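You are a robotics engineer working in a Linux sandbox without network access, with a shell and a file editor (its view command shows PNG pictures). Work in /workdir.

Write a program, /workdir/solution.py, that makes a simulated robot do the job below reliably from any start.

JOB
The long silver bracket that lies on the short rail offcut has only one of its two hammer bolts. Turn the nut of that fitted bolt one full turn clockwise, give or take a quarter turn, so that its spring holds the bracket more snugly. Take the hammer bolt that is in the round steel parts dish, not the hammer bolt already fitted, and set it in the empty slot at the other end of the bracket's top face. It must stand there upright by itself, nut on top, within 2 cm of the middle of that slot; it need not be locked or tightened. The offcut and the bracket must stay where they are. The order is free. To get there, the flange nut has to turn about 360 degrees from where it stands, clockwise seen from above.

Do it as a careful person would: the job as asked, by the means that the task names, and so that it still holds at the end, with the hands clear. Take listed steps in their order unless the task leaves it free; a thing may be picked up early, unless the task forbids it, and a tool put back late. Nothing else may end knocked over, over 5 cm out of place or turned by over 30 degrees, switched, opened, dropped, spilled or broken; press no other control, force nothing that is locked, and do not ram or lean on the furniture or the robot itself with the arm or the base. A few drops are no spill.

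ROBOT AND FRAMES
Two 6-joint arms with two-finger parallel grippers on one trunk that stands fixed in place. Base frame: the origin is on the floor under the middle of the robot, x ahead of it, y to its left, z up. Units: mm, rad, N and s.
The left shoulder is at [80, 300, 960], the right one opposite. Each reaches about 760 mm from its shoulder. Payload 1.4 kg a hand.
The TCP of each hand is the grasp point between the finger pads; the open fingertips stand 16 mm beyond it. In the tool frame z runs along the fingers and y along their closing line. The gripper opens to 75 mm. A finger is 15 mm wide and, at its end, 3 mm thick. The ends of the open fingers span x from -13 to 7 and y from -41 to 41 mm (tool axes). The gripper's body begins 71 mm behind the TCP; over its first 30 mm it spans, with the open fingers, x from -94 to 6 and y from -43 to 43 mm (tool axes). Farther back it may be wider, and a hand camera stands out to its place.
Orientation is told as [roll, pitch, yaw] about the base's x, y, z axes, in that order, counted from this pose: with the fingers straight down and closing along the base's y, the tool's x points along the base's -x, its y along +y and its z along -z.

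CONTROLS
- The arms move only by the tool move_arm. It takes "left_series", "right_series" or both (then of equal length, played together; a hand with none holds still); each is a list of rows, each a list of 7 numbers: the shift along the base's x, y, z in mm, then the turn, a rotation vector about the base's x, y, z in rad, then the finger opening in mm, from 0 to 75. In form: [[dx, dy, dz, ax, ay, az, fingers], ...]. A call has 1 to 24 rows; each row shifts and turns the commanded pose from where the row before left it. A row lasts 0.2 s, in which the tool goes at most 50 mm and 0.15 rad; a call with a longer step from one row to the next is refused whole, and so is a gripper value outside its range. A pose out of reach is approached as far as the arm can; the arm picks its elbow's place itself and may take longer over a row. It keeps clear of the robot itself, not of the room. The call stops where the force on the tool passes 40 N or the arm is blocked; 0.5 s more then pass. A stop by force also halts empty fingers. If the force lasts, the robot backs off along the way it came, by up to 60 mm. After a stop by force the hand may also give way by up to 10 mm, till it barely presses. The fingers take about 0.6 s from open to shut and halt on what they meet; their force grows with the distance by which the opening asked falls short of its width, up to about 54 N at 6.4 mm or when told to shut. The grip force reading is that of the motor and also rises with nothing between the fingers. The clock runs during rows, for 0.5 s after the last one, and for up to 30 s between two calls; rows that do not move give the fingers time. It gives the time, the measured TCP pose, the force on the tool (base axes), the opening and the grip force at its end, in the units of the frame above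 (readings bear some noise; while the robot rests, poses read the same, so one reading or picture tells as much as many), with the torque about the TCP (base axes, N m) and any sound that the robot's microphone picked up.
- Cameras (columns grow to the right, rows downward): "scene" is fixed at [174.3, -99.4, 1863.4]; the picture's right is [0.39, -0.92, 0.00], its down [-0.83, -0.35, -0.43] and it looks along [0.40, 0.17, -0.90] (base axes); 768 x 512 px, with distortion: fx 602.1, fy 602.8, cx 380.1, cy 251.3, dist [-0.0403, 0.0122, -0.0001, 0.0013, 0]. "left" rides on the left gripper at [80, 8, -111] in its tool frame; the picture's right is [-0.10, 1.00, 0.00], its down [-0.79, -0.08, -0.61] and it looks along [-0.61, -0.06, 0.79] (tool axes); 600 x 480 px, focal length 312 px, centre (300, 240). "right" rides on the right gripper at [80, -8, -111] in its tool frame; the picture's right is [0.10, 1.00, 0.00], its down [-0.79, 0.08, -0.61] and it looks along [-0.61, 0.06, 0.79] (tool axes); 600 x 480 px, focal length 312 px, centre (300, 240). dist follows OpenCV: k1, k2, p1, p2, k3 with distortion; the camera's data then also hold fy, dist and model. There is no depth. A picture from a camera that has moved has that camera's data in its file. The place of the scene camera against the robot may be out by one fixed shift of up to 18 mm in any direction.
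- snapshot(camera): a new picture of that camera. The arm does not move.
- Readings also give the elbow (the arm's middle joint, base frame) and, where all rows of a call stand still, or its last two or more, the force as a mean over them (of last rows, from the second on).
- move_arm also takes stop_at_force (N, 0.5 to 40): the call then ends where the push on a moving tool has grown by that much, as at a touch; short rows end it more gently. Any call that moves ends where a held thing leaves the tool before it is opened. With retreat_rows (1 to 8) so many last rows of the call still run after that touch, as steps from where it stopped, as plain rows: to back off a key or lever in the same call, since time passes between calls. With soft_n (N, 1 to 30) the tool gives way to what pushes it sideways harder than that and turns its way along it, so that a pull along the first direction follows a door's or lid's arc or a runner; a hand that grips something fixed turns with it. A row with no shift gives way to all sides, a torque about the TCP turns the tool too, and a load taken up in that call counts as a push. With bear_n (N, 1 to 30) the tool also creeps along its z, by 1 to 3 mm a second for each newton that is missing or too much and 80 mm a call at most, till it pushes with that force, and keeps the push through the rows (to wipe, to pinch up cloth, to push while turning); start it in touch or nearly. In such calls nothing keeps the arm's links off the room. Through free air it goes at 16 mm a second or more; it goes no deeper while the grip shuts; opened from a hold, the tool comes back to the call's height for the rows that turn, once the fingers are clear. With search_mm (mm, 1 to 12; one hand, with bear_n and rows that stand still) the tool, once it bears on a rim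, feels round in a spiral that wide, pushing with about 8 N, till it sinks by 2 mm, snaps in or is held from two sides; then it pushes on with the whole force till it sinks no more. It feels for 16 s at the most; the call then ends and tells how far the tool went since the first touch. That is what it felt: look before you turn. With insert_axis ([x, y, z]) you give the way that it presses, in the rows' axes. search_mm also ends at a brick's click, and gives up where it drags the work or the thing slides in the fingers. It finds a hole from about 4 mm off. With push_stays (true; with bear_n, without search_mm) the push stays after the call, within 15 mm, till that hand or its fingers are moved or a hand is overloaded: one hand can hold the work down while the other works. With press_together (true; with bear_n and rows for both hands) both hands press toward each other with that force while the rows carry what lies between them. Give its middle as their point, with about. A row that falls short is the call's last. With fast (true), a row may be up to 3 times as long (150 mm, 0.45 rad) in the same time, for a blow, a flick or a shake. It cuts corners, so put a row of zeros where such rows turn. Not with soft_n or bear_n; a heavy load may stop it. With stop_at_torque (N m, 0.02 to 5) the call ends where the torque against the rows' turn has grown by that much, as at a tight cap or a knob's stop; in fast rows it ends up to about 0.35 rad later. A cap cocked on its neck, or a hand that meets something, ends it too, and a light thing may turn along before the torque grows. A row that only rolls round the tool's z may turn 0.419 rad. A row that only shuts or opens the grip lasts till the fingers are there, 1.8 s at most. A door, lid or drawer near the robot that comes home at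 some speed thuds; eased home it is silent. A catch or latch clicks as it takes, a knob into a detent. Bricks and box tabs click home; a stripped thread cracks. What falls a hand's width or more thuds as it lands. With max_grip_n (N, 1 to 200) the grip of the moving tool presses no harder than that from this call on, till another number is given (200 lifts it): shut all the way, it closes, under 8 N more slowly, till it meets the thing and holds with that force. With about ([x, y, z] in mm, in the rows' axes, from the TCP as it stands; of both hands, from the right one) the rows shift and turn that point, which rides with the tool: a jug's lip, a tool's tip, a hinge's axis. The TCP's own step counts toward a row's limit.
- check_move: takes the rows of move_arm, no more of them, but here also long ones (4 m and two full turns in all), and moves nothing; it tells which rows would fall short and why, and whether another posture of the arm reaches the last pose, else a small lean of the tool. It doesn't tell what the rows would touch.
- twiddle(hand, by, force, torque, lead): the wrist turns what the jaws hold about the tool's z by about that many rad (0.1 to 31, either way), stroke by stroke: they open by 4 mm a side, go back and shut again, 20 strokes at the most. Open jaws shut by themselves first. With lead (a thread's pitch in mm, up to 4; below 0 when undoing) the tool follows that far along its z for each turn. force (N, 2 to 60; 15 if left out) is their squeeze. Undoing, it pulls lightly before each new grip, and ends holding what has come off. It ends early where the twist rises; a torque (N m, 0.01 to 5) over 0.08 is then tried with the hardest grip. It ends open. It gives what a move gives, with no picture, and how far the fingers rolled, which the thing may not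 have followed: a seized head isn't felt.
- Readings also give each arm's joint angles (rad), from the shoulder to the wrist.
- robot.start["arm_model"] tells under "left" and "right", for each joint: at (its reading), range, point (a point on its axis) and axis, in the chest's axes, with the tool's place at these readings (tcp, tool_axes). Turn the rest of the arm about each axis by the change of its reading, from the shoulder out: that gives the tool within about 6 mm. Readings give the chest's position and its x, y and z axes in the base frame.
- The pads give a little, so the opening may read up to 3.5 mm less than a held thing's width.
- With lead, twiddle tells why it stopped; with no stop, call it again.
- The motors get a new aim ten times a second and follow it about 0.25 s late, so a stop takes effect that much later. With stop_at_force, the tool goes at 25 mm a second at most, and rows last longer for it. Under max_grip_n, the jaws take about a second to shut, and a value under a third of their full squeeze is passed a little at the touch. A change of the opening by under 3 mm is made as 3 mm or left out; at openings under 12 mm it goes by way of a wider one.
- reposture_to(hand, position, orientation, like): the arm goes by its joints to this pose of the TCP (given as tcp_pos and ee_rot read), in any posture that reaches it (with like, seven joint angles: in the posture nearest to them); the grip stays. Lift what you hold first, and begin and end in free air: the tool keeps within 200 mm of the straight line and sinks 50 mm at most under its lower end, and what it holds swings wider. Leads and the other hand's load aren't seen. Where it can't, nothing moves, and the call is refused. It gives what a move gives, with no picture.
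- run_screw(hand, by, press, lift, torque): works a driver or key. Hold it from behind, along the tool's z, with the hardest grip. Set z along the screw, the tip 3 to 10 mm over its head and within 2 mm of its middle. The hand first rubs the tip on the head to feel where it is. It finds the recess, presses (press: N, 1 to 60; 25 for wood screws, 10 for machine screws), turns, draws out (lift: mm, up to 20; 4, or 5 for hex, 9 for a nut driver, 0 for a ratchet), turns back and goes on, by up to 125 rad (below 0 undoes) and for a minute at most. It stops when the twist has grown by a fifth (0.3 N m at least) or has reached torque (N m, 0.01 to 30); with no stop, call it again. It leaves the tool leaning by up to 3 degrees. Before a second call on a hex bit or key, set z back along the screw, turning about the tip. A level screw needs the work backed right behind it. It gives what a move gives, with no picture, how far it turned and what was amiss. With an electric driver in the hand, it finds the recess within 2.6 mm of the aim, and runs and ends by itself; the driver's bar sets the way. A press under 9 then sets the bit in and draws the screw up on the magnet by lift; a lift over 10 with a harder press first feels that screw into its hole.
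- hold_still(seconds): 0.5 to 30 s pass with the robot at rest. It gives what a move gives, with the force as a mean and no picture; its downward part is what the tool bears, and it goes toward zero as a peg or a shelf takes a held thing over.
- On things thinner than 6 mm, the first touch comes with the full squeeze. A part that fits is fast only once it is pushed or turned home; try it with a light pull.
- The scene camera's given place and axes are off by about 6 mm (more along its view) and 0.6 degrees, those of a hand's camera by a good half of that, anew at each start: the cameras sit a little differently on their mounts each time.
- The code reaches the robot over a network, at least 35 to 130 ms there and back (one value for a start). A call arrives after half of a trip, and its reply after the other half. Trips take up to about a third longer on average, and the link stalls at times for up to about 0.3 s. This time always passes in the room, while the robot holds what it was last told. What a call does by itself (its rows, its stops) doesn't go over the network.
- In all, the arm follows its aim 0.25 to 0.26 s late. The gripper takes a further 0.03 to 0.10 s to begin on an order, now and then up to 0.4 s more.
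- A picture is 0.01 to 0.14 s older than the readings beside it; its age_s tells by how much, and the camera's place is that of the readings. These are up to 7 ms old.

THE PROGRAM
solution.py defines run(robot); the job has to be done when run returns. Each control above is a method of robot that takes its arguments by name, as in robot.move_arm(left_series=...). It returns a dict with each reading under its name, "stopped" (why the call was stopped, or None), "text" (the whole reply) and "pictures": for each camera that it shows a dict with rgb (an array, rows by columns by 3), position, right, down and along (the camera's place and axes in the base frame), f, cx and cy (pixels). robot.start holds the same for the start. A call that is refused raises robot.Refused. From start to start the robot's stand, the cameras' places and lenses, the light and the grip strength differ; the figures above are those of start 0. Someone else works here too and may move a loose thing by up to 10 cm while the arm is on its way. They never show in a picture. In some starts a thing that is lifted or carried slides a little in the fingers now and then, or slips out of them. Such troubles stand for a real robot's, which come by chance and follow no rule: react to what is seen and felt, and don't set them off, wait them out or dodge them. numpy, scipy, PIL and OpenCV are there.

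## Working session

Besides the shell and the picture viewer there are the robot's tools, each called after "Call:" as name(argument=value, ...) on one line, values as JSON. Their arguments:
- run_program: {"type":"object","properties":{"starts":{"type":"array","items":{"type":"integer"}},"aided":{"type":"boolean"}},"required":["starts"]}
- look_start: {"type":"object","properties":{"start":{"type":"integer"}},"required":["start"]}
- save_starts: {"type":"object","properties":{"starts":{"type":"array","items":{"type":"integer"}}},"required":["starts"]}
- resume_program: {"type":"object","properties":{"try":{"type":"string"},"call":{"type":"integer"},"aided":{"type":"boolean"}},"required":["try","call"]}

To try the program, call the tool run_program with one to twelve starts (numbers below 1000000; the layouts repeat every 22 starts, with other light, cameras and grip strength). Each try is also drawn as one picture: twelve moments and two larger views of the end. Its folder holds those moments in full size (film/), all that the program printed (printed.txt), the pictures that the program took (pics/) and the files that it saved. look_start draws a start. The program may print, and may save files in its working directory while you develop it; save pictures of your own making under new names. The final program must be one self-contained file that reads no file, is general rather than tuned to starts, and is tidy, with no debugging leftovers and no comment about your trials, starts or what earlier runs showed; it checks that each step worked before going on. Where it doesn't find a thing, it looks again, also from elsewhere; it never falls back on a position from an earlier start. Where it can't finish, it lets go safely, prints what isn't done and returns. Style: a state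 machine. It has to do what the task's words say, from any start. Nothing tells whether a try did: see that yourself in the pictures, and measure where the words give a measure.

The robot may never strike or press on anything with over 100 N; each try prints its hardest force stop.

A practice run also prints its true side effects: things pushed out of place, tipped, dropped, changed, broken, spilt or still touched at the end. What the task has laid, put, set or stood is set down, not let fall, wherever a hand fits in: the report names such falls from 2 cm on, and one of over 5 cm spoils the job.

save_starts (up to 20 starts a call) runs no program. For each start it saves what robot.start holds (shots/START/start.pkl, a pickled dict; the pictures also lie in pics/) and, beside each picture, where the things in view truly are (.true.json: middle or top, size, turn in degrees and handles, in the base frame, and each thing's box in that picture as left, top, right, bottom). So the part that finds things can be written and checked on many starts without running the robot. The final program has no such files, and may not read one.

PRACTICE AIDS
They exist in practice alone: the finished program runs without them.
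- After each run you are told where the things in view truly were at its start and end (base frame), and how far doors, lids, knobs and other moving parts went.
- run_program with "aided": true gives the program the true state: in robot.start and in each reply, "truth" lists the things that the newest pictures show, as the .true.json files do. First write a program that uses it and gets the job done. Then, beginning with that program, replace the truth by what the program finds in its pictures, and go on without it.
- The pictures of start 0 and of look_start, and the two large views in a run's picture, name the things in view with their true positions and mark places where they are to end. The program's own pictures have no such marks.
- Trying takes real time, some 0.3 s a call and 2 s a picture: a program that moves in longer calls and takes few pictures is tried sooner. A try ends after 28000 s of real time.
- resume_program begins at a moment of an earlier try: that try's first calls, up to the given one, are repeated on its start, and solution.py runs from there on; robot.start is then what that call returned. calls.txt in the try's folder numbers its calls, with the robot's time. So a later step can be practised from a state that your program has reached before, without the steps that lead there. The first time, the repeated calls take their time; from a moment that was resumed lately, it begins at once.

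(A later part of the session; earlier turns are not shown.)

```bash
cd /workdir && ls && wc -l src/*.py dev/*.py && cat src/00_head.py src/10_geometry.py src/20_models.py
```

```text
__pycache__
build.sh
dev
pics
runs
shots
solution.py
src
src_v0
start0
v
   11 src/00_head.py
   65 src/10_geometry.py
  202 src/20_models.py
  225 src/30_vision.py
  182 src/40_arm.py
  338 src/50_job.py
   37 dev/ba0.py
   90 dev/ba1.py
   72 dev/ba2.py
   19 dev/c1.py
   14 dev/e1.py
   20 dev/e2.py
   65 dev/e3.py
   57 dev/e4.py
   13 dev/e5.py
   18 dev/f0.py
   71 dev/f1.py
   39 dev/hooks.py
   15 dev/j1.py
   15 dev/j2.py
   12 dev/j3.py
   38 dev/kin.py
   32 dev/lib0.py
   14 dev/load.py
   15 dev/mont.py
    7 dev/n1.py
   23 dev/show.py
    5 dev/t_scene.py
    8 dev/v10.py
    8 dev/v8.py
    7 dev/v9.py
 1737 total
"""Turns the fitted nut one turn clockwise and stands the spare hammer bolt in the bracket's empty slot."""

from collections import namedtuple
from functools import cached_property

import cv2
import numpy as np
from scipy.spatial.transform import Rotation

BENCH_HEIGHT = 850.0

# ---------------------------------------------------------------------------
# Geometry. Poses are 4 x 4 matrices; lengths are in mm, angles in rad.
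# ---------------------------------------------------------------------------

DEG = np.pi / 180
EX, EY, EZ = np.eye(3)


def turn(vector):
    return cv2.Rodrigues(np.asarray(vector, float))[0]


def turn_of(matrix):
    return Rotation.from_matrix(matrix).as_rotvec()


def pose(position=(0, 0, 0), rotation=np.eye(3)):
    result = np.eye(4)
    result[:3, :3], result[:3, 3] = rotation, position
    return result


def inverse(frame):
    return pose(-frame[:3, :3].T @ frame[:3, 3], frame[:3, :3].T)


def apply(frame, points):
    return np.asarray(points, float) @ frame[:3, :3].T + frame[:3, 3]


def shifted(frame, shift):
    return pose(shift) @ frame


def turned(frame, vector, pivot):
    rotation = turn(vector)
    return pose(pivot - rotation @ pivot, rotation) @ frame


def offset(start, end):
    """The shift and the rotation vector that lead from one pose to another."""
    return np.r_[end[:3, 3] - start[:3, 3], turn_of(end[:3, :3] @ start[:3, :3].T)]


def moved(frame, step):
    return pose(frame[:3, 3] + step[:3], turn(step[3:]) @ frame[:3, :3])


def yaw_of(frame):
    return np.arctan2(frame[1, 0], frame[0, 0])


def level(position, yaw):
    return pose(position, turn(yaw * EZ))


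def wrap(angle, period):
    return (angle + period / 2) % period - period / 2


def hand_pose(position, tilt, heading):
    """A tool pose with level jaws whose fingers lean from straight down toward the heading."""
    return pose(position, turn(heading * EZ) @ turn(-tilt * EY) @ np.diag([-1.0, 1.0, -1.0]))


# ---------------------------------------------------------------------------
# Shapes of the things. An outline is a list of points with their tangents.
# ---------------------------------------------------------------------------

# The rail frame lies on the bracket's top face, on the axis of the fitted bolt;
# x runs along the bracket's slots and away from its hanging leg.
BENCH_Z = -108.0
SLOT = np.array([-2.2, -100.0, 0.0])
SLOT_HALF = (18.2, 6.8)
SLOT_DEPTH = 8.0
FITTED_FOOT_Z = -22.0
FITTED_WASHER_Z = 22.0

# The bolt frame lies under the middle of the hammer head; x runs along the head.
HEAD_HALF = (17.0, 6.0)
HEAD_HEIGHT, HEAD_ROUNDING = 11.0, 6.0
WASHER_Z, WASHER_RADIUS, WASHER_THICKNESS = 11.0, 18.05, 2.8
FLANGE_Z, FLANGE_RADIUS = (34.4, 35.7), 12.85
HEX_Z, HEX_FLATS = (37.5, 45.5), 17.7
STUD_Z, STUD_RADIUS = 51.6, 5.3
NUT_PITCH = 1.75

# The dish frame lies on the bench under the middle of the dish.
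DISH_RIM_RADIUS, DISH_RIM_Z = 75.0, 42.0
DISH_FLOOR_RADIUS, DISH_FLOOR_Z = 61.0, 14.0

# One finger as the hand camera sees it, in tool axes, y counted from its pad.
FINGER = np.array([(-36.8, 1.2, -20.0), (-6.7, 0.0, 15.4), (6.1, 0.1, 15.5),
                   (6.1, 2.8, 15.5), (6.3, 7.4, -11.6), (6.5, 17.0, -35.0)])


def line(start, end, count):
    start, end = np.asarray(start, float), np.asarray(end, float)
    points = np.linspace(start, end, count)
    return np.hstack([points, np.tile((end - start) / np.linalg.norm(end - start), (count, 1))])


def arc(centre, radius, first, last, count, u=EX, v=EY):
    angle = np.linspace(first, last, count)[:, None]
    points = np.asarray(centre) + radius * (np.cos(angle) * u + np.sin(angle) * v)
    return np.hstack([points, np.cos(angle) * v - np.sin(angle) * u])


def window(centre, u, half_u, v, half_v, spacing):
    """The four sides of a slot, without its rounded corners."""
    sides = []
    for along, reach, across, side in ((u, half_u - 2.5, v, half_v), (v, half_v - 2.5, u, half_u)):
        for middle in (centre + side * across, centre - side * across):
            sides.append(line(middle - reach * along, middle + reach * along, int(2 * reach / spacing) + 1))
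    return np.vstack(sides)


def unhidden(outline, eye, is_solid, depth):
    """The outline points whose line of sight does not pass through the solid."""
    rays = eye - outline[:, :3]
    rays /= np.linalg.norm(rays, axis=1, keepdims=True)
    steps = np.geomspace(1.0, depth, 28)[:, None, None]
    return outline[~is_solid(outline[:, :3] + steps * rays).any(axis=0)]


def in_bolt(points, washer_z=WASHER_Z):
    x, y, z = np.moveaxis(points, -1, 0)
    profile = [(washer_z, 0), (washer_z + 0.5, 16.8), (washer_z + 2.5, 16.8), (washer_z + 3.2, 15), (32, 11),
               (34.6, 12), (35.2, 12), (37.5, 8.5), (45, 8.5), (45.5, 4.8), (51.2, 4.8), (51.5, 0)]
    rounded_side = np.where(x < 0, y, -y)
    head = np.hypot(np.maximum(abs(x) - 11.5, 0), np.maximum(rounded_side - 0.5, 0)) < 5
    head &= (abs(y) < HEAD_HALF[1] - 0.4) & (z > 0.3) & (z < washer_z + 0.5)
    return head | (np.hypot(x, y) < np.interp(z, *zip(*profile)))


def in_rail(points):
    x, y, z = np.moveaxis(points, -1, 0)
    rail = np.hypot(np.maximum(abs(x) - 41, 0), np.maximum(abs(z + 58) - 41, 0)) < 8.5
    bracket = np.hypot(np.maximum(-49 - x, 0), np.maximum(z + 9, 0)) < 8.6
    bracket &= (x < 25.7) & (z > -83.7) & (abs(y + 50) < 79.7)
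    bolt = in_bolt(points - FITTED_FOOT_Z * EZ, FITTED_WASHER_Z)
    return (rail & (abs(y) < 149.7)) | bracket | bolt


def in_dish(points):
    radius, z = np.hypot(points[..., 0], points[..., 1]), points[..., 2]
    wall = np.interp(z, [DISH_FLOOR_Z, DISH_RIM_Z], [DISH_FLOOR_RADIUS, DISH_RIM_RADIUS - 3])
    return (z < DISH_RIM_Z - 1) & (radius > wall + 1) & (radius < DISH_RIM_RADIUS - 1)


def grazing_angles(eye, centre, radius):
    """Where the lines of sight touch an upright cylinder."""
    x, y, _ = eye - centre
    return np.arctan2(y, x) + np.array([-1, 1]) * np.arccos(min(1.0, radius / np.hypot(x, y)))


def upright(centre, radius, angle, low, high, count):
    foot = centre + radius * np.array([np.cos(angle), np.sin(angle), 0])
    return line(foot + low * EZ, foot + high * EZ, count)


def disc(eye, radius, low, high, count):
    """The silhouette of a thin disc seen from above."""
    facing, axis = np.arctan2(eye[1], eye[0]), np.zeros(3)
    parts = [arc((0, 0, low + 0.2), radius - 0.2, facing - 1.35, facing + 1.35, count)]
    parts += [arc((0, 0, high - 0.2), radius - 0.2, facing + 1.5 * side, facing + 1.95 * side, 5) for side in (-1, 1)]
    parts += [upright(axis, radius, angle, (2 * low + high) / 3, (low + 2 * high) / 3, 2)
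              for angle in grazing_angles(eye, axis, radius)]
    return np.vstack(parts)


def stud(eye):
    facing, axis = np.arctan2(eye[1], eye[0]), np.zeros(3)
    sides = [upright(axis, STUD_RADIUS, angle, HEX_Z[1] + 1.5, STUD_Z - 1, 4) for angle in grazing_angles(eye, axis, STUD_RADIUS)]
    return np.vstack([arc((0, 0, STUD_Z), STUD_RADIUS - 0.5, facing + 2.0, facing + 4.28, 8), *sides])


def round_parts(eye, washer_z=WASHER_Z):
    return np.vstack([disc(eye, WASHER_RADIUS, washer_z, washer_z + WASHER_THICKNESS, 26),
                      disc(eye, FLANGE_RADIUS, *FLANGE_Z, 12), stud(eye)])


def hexagon(eye, phase):
    """The edges of the nut; at phase 0 two of its flats face along y."""
    edges = []
    for corner in phase + np.arange(6) * np.pi / 3:
        out, flat, other_flat = (turn((corner + angle) * EZ) @ EX for angle in (0, np.pi / 6, -np.pi / 6))
        foot = HEX_FLATS / np.sqrt(3) * out
        if max((eye - foot) @ flat, (eye - foot) @ other_flat) > 0:
            edges.append(line(foot + (HEX_Z[0] + 0.3) * EZ, foot + (HEX_Z[1] - 1.5) * EZ, 7))
        middle, half = HEX_FLATS / 2 * flat + (HEX_Z[1] - 0.3) * EZ, 3.3 * np.cross(EZ, flat)
        edges.append(line(middle - half, middle + half, 4))
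    return np.vstack(edges)


def hammer_head(eye):
    """Two opposite corners of the head are sharp, the others are rounded."""
    long, wide = HEAD_HALF
    edges = []
    for side in (-1, 1):
        sharp, centre = side * np.array([long, wide, 0]), side * np.array([HEAD_ROUNDING - long, wide - HEAD_ROUNDING, 0])
        first = side * np.pi / 2
        edges += [line(sharp - side * EX, (centre[0], sharp[1], 0), 14), line(sharp - side * EY, (sharp[0], -centre[1], 0), 5),
                  line(sharp + EZ, sharp + (HEAD_HEIGHT - 1) * EZ, 8), arc(centre, HEAD_ROUNDING, first + 0.15, first + 1.42, 6)]
        edges += [upright(centre, HEAD_ROUNDING, angle, 1, HEAD_HEIGHT - 1, 8)
                  for angle in grazing_angles(eye, centre, HEAD_ROUNDING) if (angle - first) % (2 * np.pi) < np.pi / 2]
    return np.vstack(edges)


def visible(*parts):
    """An outline function for these parts of a loose bolt."""
    return lambda eye: unhidden(np.vstack([part(eye) for part in parts]), eye, in_bolt, 50)


def nut_at(phase):
    return lambda eye: hexagon(eye, phase)


def bolt_hulls():
    """Two convex point sets that hold a bolt."""
    head = [(x * HEAD_HALF[0], y * HEAD_HALF[1], z) for x in (-1, 1) for y in (-1, 1) for z in (0, HEAD_HEIGHT)]
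    rings = [arc((0, 0, z), radius, 0, 5.9, 16)[:, :3] for z, radius in ((WASHER_Z, WASHER_RADIUS), (STUD_Z, 9))]
    return np.array(head), np.vstack(rings)


def rail_outline(eye):
    parts = [window(SLOT, EX, SLOT_HALF[0], EY, SLOT_HALF[1], 1.2),
             line((SLOT[0] - SLOT_HALF[0], -4, 0), (SLOT[0] - SLOT_HALF[0], 4, 0), 6),
             line((26, -126, 0), (26, 26, 0), 26),
             line((-58, -126, -84), (-58, 26, -84), 20),
             window(np.array([0, 99.8, -8]), EX, 7, EY, 22.2, 2.5),
             window(np.array([-50, 99.8, -58]), EZ, 7, EY, 22.2, 4),
             arc((0, 50, -8), 6.7, 0, 6.0, 20),
             disc(eye, WASHER_RADIUS, 0, WASHER_THICKNESS, 26),
             stud(eye - FITTED_FOOT_Z * EZ) + [0, 0, FITTED_FOOT_Z, 0, 0, 0]]
    graze = np.arctan2(eye[2] + 17, eye[0] - 41) - np.arccos(9 / np.hypot(eye[2] + 17, eye[0] - 41))
    far = np.array([41 + 9 * np.cos(graze), 0, -17 + 9 * np.sin(graze)])
    parts.append(line(far - 146 * EY, far + 146 * EY, 50))
    for y in (-150, 150):
        parts += [line((-41, y, -8), (41, y, -8), 16), line((-50, y, -99), (-50, y, -17), 12),
                  line((50, y, -99), (50, y, -17), 12)]
    for y in (-130, 30):
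        parts += [line((-48, y, 0), (22, y, 0), 16), line((-58, y, -80), (-58, y, -11), 12)]
    for y in (-100, 0):
        parts.append(window(np.array([-58, y, -55.9]), EY, SLOT_HALF[1], EZ, SLOT_HALF[0], 3))
    return unhidden(np.vstack(parts), eye, in_rail, 160)


def dish_outline(eye):
    outline = np.vstack([arc((0, 0, DISH_RIM_Z - 1), DISH_RIM_RADIUS, 0, 6.2, 80),
                         arc((0, 0, DISH_FLOOR_Z), DISH_FLOOR_RADIUS, 0, 6.2, 50)])
    return unhidden(outline, eye, in_dish, 150)


def finger_corners(opening, side):
    return (FINGER + opening / 2 * EY) * (1, side, 1)


def finger_outline(opening):
    parts = []
    for side in (-1, 1):
        corners = finger_corners(opening, side)
        for start, end, count, spare in zip(corners, corners[1:], (16, 6, 5, 14, 12), (0.1, 0.3, 0.3, 0.1, 0.1)):
            parts.append(line(start + spare * (end - start), end - spare * (end - start), count))
    return np.vstack(parts)
```

```bash
cd /workdir && cat src/30_vision.py src/40_arm.py
```

```text
# ---------------------------------------------------------------------------
# Vision: outlines are laid on the edges of a picture.
# ---------------------------------------------------------------------------

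DIRECTIONS = 12


class Picture:
    """One picture with its lens and its edges. Points are given in the camera's own axes."""

    def __init__(self, shot):
        self.rgb = np.asarray(shot["rgb"])
        self.camera = pose(shot["position"], np.column_stack([shot["right"], shot["down"], shot["along"]]))
        self.focal = np.array([shot["f"], shot.get("fy", shot["f"])], float)
        self.centre = np.array([shot["cx"], shot["cy"]], float) - 0.5
        self.distortion = np.asarray(shot.get("dist", np.zeros(5)), float)
        self.free = np.ones(self.rgb.shape[:2], np.uint8)
        self.slope_x, self.slope_y = colour_slopes(self.rgb)

    def project(self, points):
        depth = np.maximum(points[..., 2], 1.0)
        x, y = points[..., 0] / depth, points[..., 1] / depth
        k1, k2, p1, p2, k3 = self.distortion
        r2 = np.minimum(x * x + y * y, 2.0)
        gain = 1 + r2 * (k1 + r2 * (k2 + r2 * k3))
        bent = np.stack([x * gain + 2 * p1 * x * y + p2 * (r2 + 2 * x * x),
                         y * gain + 2 * p2 * x * y + p1 * (r2 + 2 * y * y)], axis=-1)
        return bent * self.focal + self.centre

    def cover(self, points):
        """Marks the part of the picture behind these points as hidden."""
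        hull = cv2.convexHull(np.round(self.project(points)).astype(np.int32))
        cv2.fillConvexPoly(self.free, hull, 0)
        cv2.polylines(self.free, [hull], True, 0, 5)

    def trace(self, outline, placement):
        """Points, pixels and pixel normals of the part of an outline that is in view."""
        points = apply(placement, outline[:, :3])
        pixels = self.project(points)
        tangents = self.project(points + 0.1 * outline[:, 3:] @ placement[:3, :3].T) - pixels
        normals = tangents[:, ::-1] * (-1, 1) / (np.linalg.norm(tangents, axis=1, keepdims=True) + 1e-9)
        inside = (points[:, 2] > 20) & (pixels > 3).all(axis=1) & (pixels < np.array(self.free.shape[::-1]) - 4).all(axis=1)
        column, row = np.round(pixels[inside]).astype(int).T
        inside[inside] = self.free[row, column] > 0
        return points[inside], pixels[inside], normals[inside]

    def nearest_edges(self, pixels, normals, width):
        """For each pixel, how far along its normal the best edge lies, and how good it is (0 to 1)."""
        steps = np.linspace(-2 * width - 1, 2 * width + 1, int(8 * width) + 9)
        spots = (pixels[:, None] + steps[:, None] * normals[:, None]).astype(np.float32)
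        slope_x, slope_y = (cv2.remap(slope, spots, None, cv2.INTER_CUBIC) for slope in (self.slope_x, self.slope_y))
        nx, ny = normals[:, 0, None, None], normals[:, 1, None, None]
        across = np.linalg.norm(slope_x * nx + slope_y * ny, axis=2)
        along = np.linalg.norm(slope_y * nx - slope_x * ny, axis=2)
        before, here, after = across[:, :-2], across[:, 1:-1], across[:, 2:]
        places = steps[1:-1] + (steps[1] - steps[0]) * 0.5 * (before - after) / np.minimum(before - 2 * here + after, -1e-6)
        merit = here ** 2 / (here ** 2 + 3 * along[:, 1:-1] ** 2 + 1e-6) * here / (here + 8)
        merit *= (here >= before) & (here > after)
        merit *= np.exp(-0.5 * (places / width) ** 2)
        best = np.arange(len(pixels)), merit.argmax(axis=1)
        return np.where(merit[best] > 0, places[best], 0), merit[best]

    @cached_property
    def edge_maps(self):
        return edge_maps(self.slope_x, self.slope_y)


def colour_slopes(rgb):
    smooth = cv2.GaussianBlur(rgb.astype(np.float32), (0, 0), 0.7)
    return cv2.Sobel(smooth, -1, 1, 0, scale=0.125), cv2.Sobel(smooth, -1, 0, 1, scale=0.125)


def edge_maps(slope_x, slope_y):
    """For each edge direction, how much more edge there is near a pixel than in its surroundings."""
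    xx, yy, xy = ((a * b).sum(axis=2) for a, b in ((slope_x, slope_x), (slope_y, slope_y), (slope_x, slope_y)))
    strength, direction = np.sqrt(np.hypot(xx - yy, 2 * xy)), 0.5 * np.arctan2(2 * xy, xx - yy)
    maps = []
    for k in range(DIRECTIONS):
        edges = (strength / (strength + 15) * np.cos(direction - k * np.pi / DIRECTIONS) ** 8).astype(np.float32)
        maps.append(cv2.GaussianBlur(edges, (0, 0), 1.3) - cv2.GaussianBlur(edges, (0, 0), 7))
    return np.array(maps)


def shift_scores(maps, pixels, normals, reach):
    """How well the pixels lie on edges of their own direction, for every shift within reach (columns, rows)."""
    kinds = np.round(np.arctan2(normals[:, 1], normals[:, 0]) * DIRECTIONS / np.pi).astype(int) % DIRECTIONS
    scores = np.zeros((2 * reach[1] + 1, 2 * reach[0] + 1), np.float32)
    for kind, (column, row) in zip(kinds, np.round(pixels).astype(int) - reach):
        part = maps[kind, max(row, 0):max(row + len(scores), 0), max(column, 0):max(column + scores.shape[1], 0)]
        scores[max(-row, 0):, max(-column, 0):][:part.shape[0], :part.shape[1]] += part
    return scores


def best_shift(scores):
    row, column = np.unravel_index(scores.argmax(), scores.shape)
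    return scores[row, column], np.array([column, row]) - np.array(scores.shape[::-1]) // 2


def slides(frame, spreads):
    """Ways in which a thing may be out of place: shifts along a frame's axes, one spread each."""
    return np.hstack([(frame[:3, :3] * spreads).T, np.zeros((3, 3))])


def swings(frame, spreads):
    """Likewise, turns about a frame's axes."""
    axes = (frame[:3, :3] * spreads).T
    return np.hstack([np.cross(frame[:3, 3], axes), axes])


def displaced(placement, doubts, amounts):
    """The placement after these amounts of each doubt, turning about its own origin for accuracy."""
    twist = amounts @ doubts
    return moved(placement, np.r_[twist[:3] + np.cross(twist[3:], placement[:3, 3]), twist[3:]])


def pixel_rates(picture, points, doubts):
    """How the pixels of the points move with each doubt: points by doubts by 2."""
    motion = doubts[:, :3] + np.cross(doubts[:, 3:], points[:, None])
    return (picture.project(points[:, None] + 1e-3 * motion) - picture.project(points)[:, None]) * 1e3


Fit = namedtuple("Fit", "placement quality points")


def refine(picture, outline_from, guess, doubts, amounts=None, widths=(3, 2, 1.5, 1, 1, 0.8, 0.8)):
    """Moves a guessed placement (thing in camera) within its doubts till the outline lies on edges."""
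    amounts = np.zeros(len(doubts)) if amounts is None else amounts
    for count, width in enumerate(widths):
        placement = displaced(guess, doubts, amounts)
        if count % 3 == 0:
            outline = outline_from(inverse(placement)[:3, 3])
        points, pixels, normals = picture.trace(outline, placement)
        if len(points) < 20:
            return Fit(placement, 0.0, 0)
        gaps, merit = picture.nearest_edges(pixels, normals, width)
        rates = np.einsum("pdi,pi->pd", pixel_rates(picture, points, doubts), normals)
        step = np.zeros(len(doubts))
        for _ in range(4):
            weights = merit / (1 + ((gaps - rates @ step) / (0.6 * width)) ** 2) / width ** 2
            step = np.linalg.solve(rates.T @ (rates * weights[:, None]) + np.eye(len(doubts)),
                                   rates.T @ (weights * gaps) - amounts)
        amounts = amounts + step
    return Fit(displaced(guess, doubts, amounts), float(merit.mean()), len(points))


def locate(picture, outline_from, guess, doubts, trials=40, finalists=4):
    """Like refine, for a guess that may be many pixels out."""
    random = np.random.default_rng(0)
    outline = outline_from(inverse(guess)[:3, 3])
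    points = picture.trace(outline, guess)[0]
    if len(points) < 20:
        return Fit(guess, 0.0, 0)
    drift = pixel_rates(picture, points, doubts).mean(axis=0)
    reach = np.clip(3 * np.linalg.norm(drift, axis=0), 4, 140).astype(int)
    undo = np.linalg.pinv(drift)
    found = []
    for trial in range(trials):
        amounts = random.normal(size=len(doubts)) * (trial > 0)
        amounts -= amounts @ drift @ undo
        _, pixels, normals = picture.trace(outline, displaced(guess, doubts, amounts))
        score, shift = best_shift(shift_scores(picture.edge_maps, pixels, normals, reach))
        found.append((score, amounts + shift @ undo))
    found.sort(key=lambda entry: -entry[0])
    fits = [refine(picture, outline_from, guess, doubts, amounts, (4, 3, 3, 2, 1.5, 1, 1, 0.8, 0.8))
            for _, amounts in found[:finalists]]
    return max(fits, key=lambda fit: fit.quality * np.sqrt(fit.points))


def best_turn(picture, outline_from, placement, angles):
    """The turn about a thing's upright axis at which an outline lies best on edges."""
    merits = []
    for angle in angles:
        candidate = placement @ level((0, 0, 0), angle)
        _, pixels, normals = picture.trace(outline_from(inverse(candidate)[:3, 3]), candidate)
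        merits.append(picture.nearest_edges(pixels, normals, 0.8)[1].sum() / (len(pixels) + 8) if len(pixels) else 0.0)
    return angles[int(np.argmax(merits))]


class Survey:
    """The scene camera's picture redrawn as a map of one level plane in front of the robot."""

    CELL = 2.0
    MIDDLE, HALF = np.array([600.0, 0.0]), np.array([150, 250])

    def __init__(self, picture, height):
        self.picture, self.height = picture, height
        x, y = np.meshgrid(*(middle + self.CELL * np.arange(-half, half + 1) for middle, half in zip(self.MIDDLE, self.HALF)))
        pixels = picture.project(apply(inverse(picture.camera), np.dstack([x, y, np.full_like(x, height)])))
        self.rgb = cv2.remap(picture.rgb, pixels.astype(np.float32), None, cv2.INTER_LINEAR, borderMode=cv2.BORDER_REPLICATE)
        self.maps = edge_maps(*colour_slopes(self.rgb))

    def search(self, outline, yaws):
        """The best level poses of an outline's flat top, the best first."""
        found = []
        for yaw in yaws:
            rotation = turn(yaw * EZ)[:2, :2]
            normals = outline[:, [4, 3]] * (-1, 1) @ rotation.T
            scores = shift_scores(self.maps, outline[:, :2] @ rotation.T / self.CELL + self.HALF, normals, self.HALF)
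            score, shift = best_shift(scores)
            found.append((score, level([*(self.MIDDLE + self.CELL * shift), self.height], yaw)))
        return [place for _, place in sorted(found, key=lambda entry: -entry[0])]


def settle_on_bench(picture, outline_from, place, height_spread):
    """Refines a level pose in the scene camera's picture."""
    guess = inverse(picture.camera) @ place
    doubts = np.vstack([slides(guess, [15, 15, height_spread]), swings(guess, [0, 0, 4 * DEG])])
    fit = locate(picture, outline_from, guess, doubts, trials=10, finalists=2)
    return fit._replace(placement=picture.camera @ fit.placement)


def find_rail(picture):
    top = rail_outline(np.array([-100.0, 0, 1000]))
    top = top[(top[:, 2] > -16) & (top[:, 2] < 6)]
    places = Survey(picture, BENCH_HEIGHT - BENCH_Z - 4).search(top, np.arange(-180, 180, 2.5) * DEG)
    return max((settle_on_bench(picture, rail_outline, shifted(place, 4 * EZ), 15) for place in places[:4]),
               key=lambda fit: fit.quality)


def find_dish(picture, bench):
    rim = arc((0, 0, 0), DISH_RIM_RADIUS - 1, 0, 6.2, 90)
    place = Survey(picture, bench + DISH_RIM_Z).search(rim, [0.0])[0]
    return settle_on_bench(picture, dish_outline, shifted(place, -DISH_RIM_Z * EZ), 3)


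# ---------------------------------------------------------------------------
# Arms
# ---------------------------------------------------------------------------

class Trouble(Exception):
    """A step did not work."""


class Kinematics:
    """One arm's joints, from the robot's own model."""

    JOINTS = [0, 1, 3, 4, 5, 6]
    ELBOW, LEAST_ELBOW_BEND, LIMIT_MARGIN = 2, 0.45, 0.05

    def __init__(self, model, chest):
        self.home = np.array(model["at"])[self.JOINTS]
        self.points = apply(chest, model["point"])[self.JOINTS]
        self.axes = np.array(model["axis"])[self.JOINTS] @ chest[:3, :3].T
        self.axes /= np.linalg.norm(self.axes, axis=1, keepdims=True)
        self.tool = chest @ pose(model["tcp"], Rotation.from_matrix(np.array(model["tool_axes"]).T).as_matrix())
        self.limits = np.array(model["range"])[self.JOINTS] + (self.LIMIT_MARGIN, -self.LIMIT_MARGIN)
        self.limits[self.ELBOW, 0] = self.LEAST_ELBOW_BEND

    def forward(self, angles):
        """The tool's pose and the Jacobian."""
        chain, points, axes = np.eye(4), [], []
        for point, axis, change in zip(self.points, self.axes, angles - self.home):
            points.append(apply(chain, point))
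            axes.append(chain[:3, :3] @ axis)
            chain = chain @ turned(np.eye(4), change * axis, point)
        tool = chain @ self.tool
        return tool, np.hstack([np.cross(axes, tool[:3, 3] - points), axes]).T

    def solve(self, goal, angles=None):
        """The joint angles for a pose, or None where the arm does not reach it with ease."""
        angles = self.home if angles is None else angles
        weights = np.array([1, 1, 1, 200, 200, 200])
        for _ in range(40):
            tool, jacobian = self.forward(angles)
            error, jacobian = offset(tool, goal) * weights, jacobian * weights[:, None]
            if np.linalg.norm(error) < 0.02:
                return angles
            step = np.linalg.solve(jacobian.T @ jacobian + 20 * np.eye(6), jacobian.T @ error)
            angles = np.clip(angles + step / max(1.0, abs(step).max() / 0.4), *self.limits.T)
        return None


class Hand:
    """One arm with its gripper and camera.

    The motors' readings are off by a shift and a turn about the TCP. Both are learnt from pictures
    of the work, and all poses given to or by this class are true ones.
    """

    FRICTION = np.array([3.5, 14, 6, 4, 6, 4]) / 1000

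    def __init__(self, robot, name):
        self.robot, self.name = robot, name
        start = robot.start
        chest = pose(start["chest position"], np.array(start["chest axes"]).T)
        self.kinematics = Kinematics(start["arm_model"][name], chest)
        self.error = np.zeros(6)
        self.leads = np.outer([-1, 1], self.FRICTION)
        self.take_readings(start)
        self.aim, self.jaws = self.reading, min(self.opening, 75.0)
        self.home = self.reading
        self.rest = hand_pose(self.home[:3, 3] * (0, 1, 1) + (330, 0, 150), 30 * DEG, 0)
        self.given_mount = inverse(self.reading) @ Picture(start["pictures"][name]).camera
        self.mount = self.given_mount

    def take_readings(self, reply):
        rotation = Rotation.from_euler("xyz", reply[self.name + "_ee_rot"]).as_matrix()
        self.reading = pose(reply[self.name + "_tcp_pos"], rotation @ np.diag([-1.0, 1.0, -1.0]))
        self.opening = reply[self.name + "_opening"]
        self.force = np.array(reply[self.name + "_ft_force"])
        self.angles = np.array(reply[self.name + "_joint angles"])[Kinematics.JOINTS]

    @property
    def tool(self):
        return moved(self.reading, self.error)

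    def as_read(self, goal):
        return moved(goal, -self.error)

    def reaches(self, goal):
        return self.kinematics.solve(self.as_read(goal)) is not None

    def send(self, aims, jaws=None, **options):
        """Plays one row for each aim. Returns why the robot stopped early, or None."""
        self.jaws = self.jaws if jaws is None else float(jaws)
        for first in range(0, len(aims), 24):
            part = aims[first:first + 24]
            rows = [[*map(float, offset(a, b)), self.jaws] for a, b in zip([self.aim] + part, part)]
            reply = self.robot.move_arm(**{self.name + "_series": rows}, **options)
            self.take_readings(reply)
            self.aim = part[-1]
            if reply["stopped"]:
                self.aim = self.reading
                return reply["stopped"]
        return None

    def path(self, aims, pace):
        """Evenly eased rows from the present aim through the given ones, at most pace mm long."""
        rows, last = [], self.aim
        for aim in aims:
            step = offset(last, aim)
            count = int(max(np.linalg.norm(step[:3]) / pace, np.linalg.norm(step[3:]) / min(0.12, pace / 150))) + 1
            rows += [moved(last, step * k / count) for k in range(1, count + 1)]
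            last = aim
        return rows

    def travel(self, *goals, jaws=None, pace=30, **options):
        return self.send(self.path([self.as_read(goal) for goal in goals], pace), jaws, **options)

    def creep(self, goal, pace=3.0, learning=0.2):
        """A short, slow move in which each joint is led by as much as its friction holds it back."""
        start, end = self.reading, self.as_read(goal)
        step = offset(start, end)
        jacobian = self.kinematics.forward(self.angles)[1]
        way = np.clip(np.linalg.solve(jacobian, step) / 0.003, -1, 1)
        shares = np.array([1 - way, 1 + way]) / 2
        lead = jacobian @ (shares * self.leads).sum(axis=0)
        count = int(max(np.linalg.norm(step[:3]), 150 * np.linalg.norm(step[3:])) / pace) + 1
        first = self.path([moved(start, lead)], 30)
        stopped = self.send(first + [moved(moved(start, step * min(k / count, 1)), lead) for k in range(1, count + 2)])
        self.leads += learning * shares * np.clip(np.linalg.solve(jacobian, offset(self.reading, end)), -0.015, 0.015)
        return stopped

    def settle(self, goal, tolerance, point=(0, 0, 0), rounds=8):
        """Creeps till a point of the tool lies where the goal has it."""
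        for _ in range(rounds):
            if np.linalg.norm((apply(goal, point) - apply(self.tool, point)) / tolerance) < 1:
                return True
            self.creep(goal)
        return False

    def set_jaws(self, jaws, **options):
        self.send([self.aim] * 3, jaws, **options)

    def look(self):
        """A new picture, with the gripper's own parts marked as hiding the view."""
        for _ in range(4):
            before = self.reading
            self.take_readings(self.robot.hold_still(seconds=0.5))
            if np.linalg.norm(offset(before, self.reading)[:3]) < 0.5:
                break
        picture = Picture(self.robot.snapshot(camera=self.name)["pictures"][self.name])
        if self.mount is self.given_mount:
            self.calibrate(picture)
        self.cover_gripper(picture)
        return picture

    def cover_gripper(self, picture):
        to_camera = inverse(self.mount)
        for side in (-1, 1):
            corners = finger_corners(self.opening, side)
            root = [(x, side * (self.opening / 2 + y), -64) for x, y in ((-70, 0), (7, 0), (7, 30))]
            picture.cover(apply(to_camera, np.vstack([corners[:5], root[:2]])))
            picture.cover(apply(to_camera, np.vstack([corners[4:], root])))
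        picture.cover(apply(to_camera, [(x, y, z) for x in (-90, 10) for y in (-70, 70) for z in (-60, -100)]))

    def calibrate(self, picture):
        """Finds where the camera sits on the gripper, from the outline of the open fingers."""
        guess = inverse(self.given_mount)
        doubts = np.vstack([slides(guess, [3, 3, 3]), swings(np.eye(4), [0.25 * DEG] * 3)])
        fit = locate(picture, lambda eye: finger_outline(self.opening), guess, doubts, trials=12)
        self.mount = inverse(fit.placement)
        return fit.quality

    def doubts(self, shift, angle):
        """How the room may be out of place in this hand's camera."""
        base_at_tcp = inverse(self.tool @ self.mount) @ pose(self.tool[:3, 3])
        return np.vstack([slides(base_at_tcp, np.full(3, shift)), swings(base_at_tcp, np.full(3, angle))])

    def in_camera(self, place):
        return inverse(self.tool @ self.mount) @ place

    def learn(self, place, placement):
        """Corrects the readings so that a thing at a known place appears as it was seen."""
        self.error = offset(self.reading, place @ inverse(placement) @ inverse(self.mount))
```

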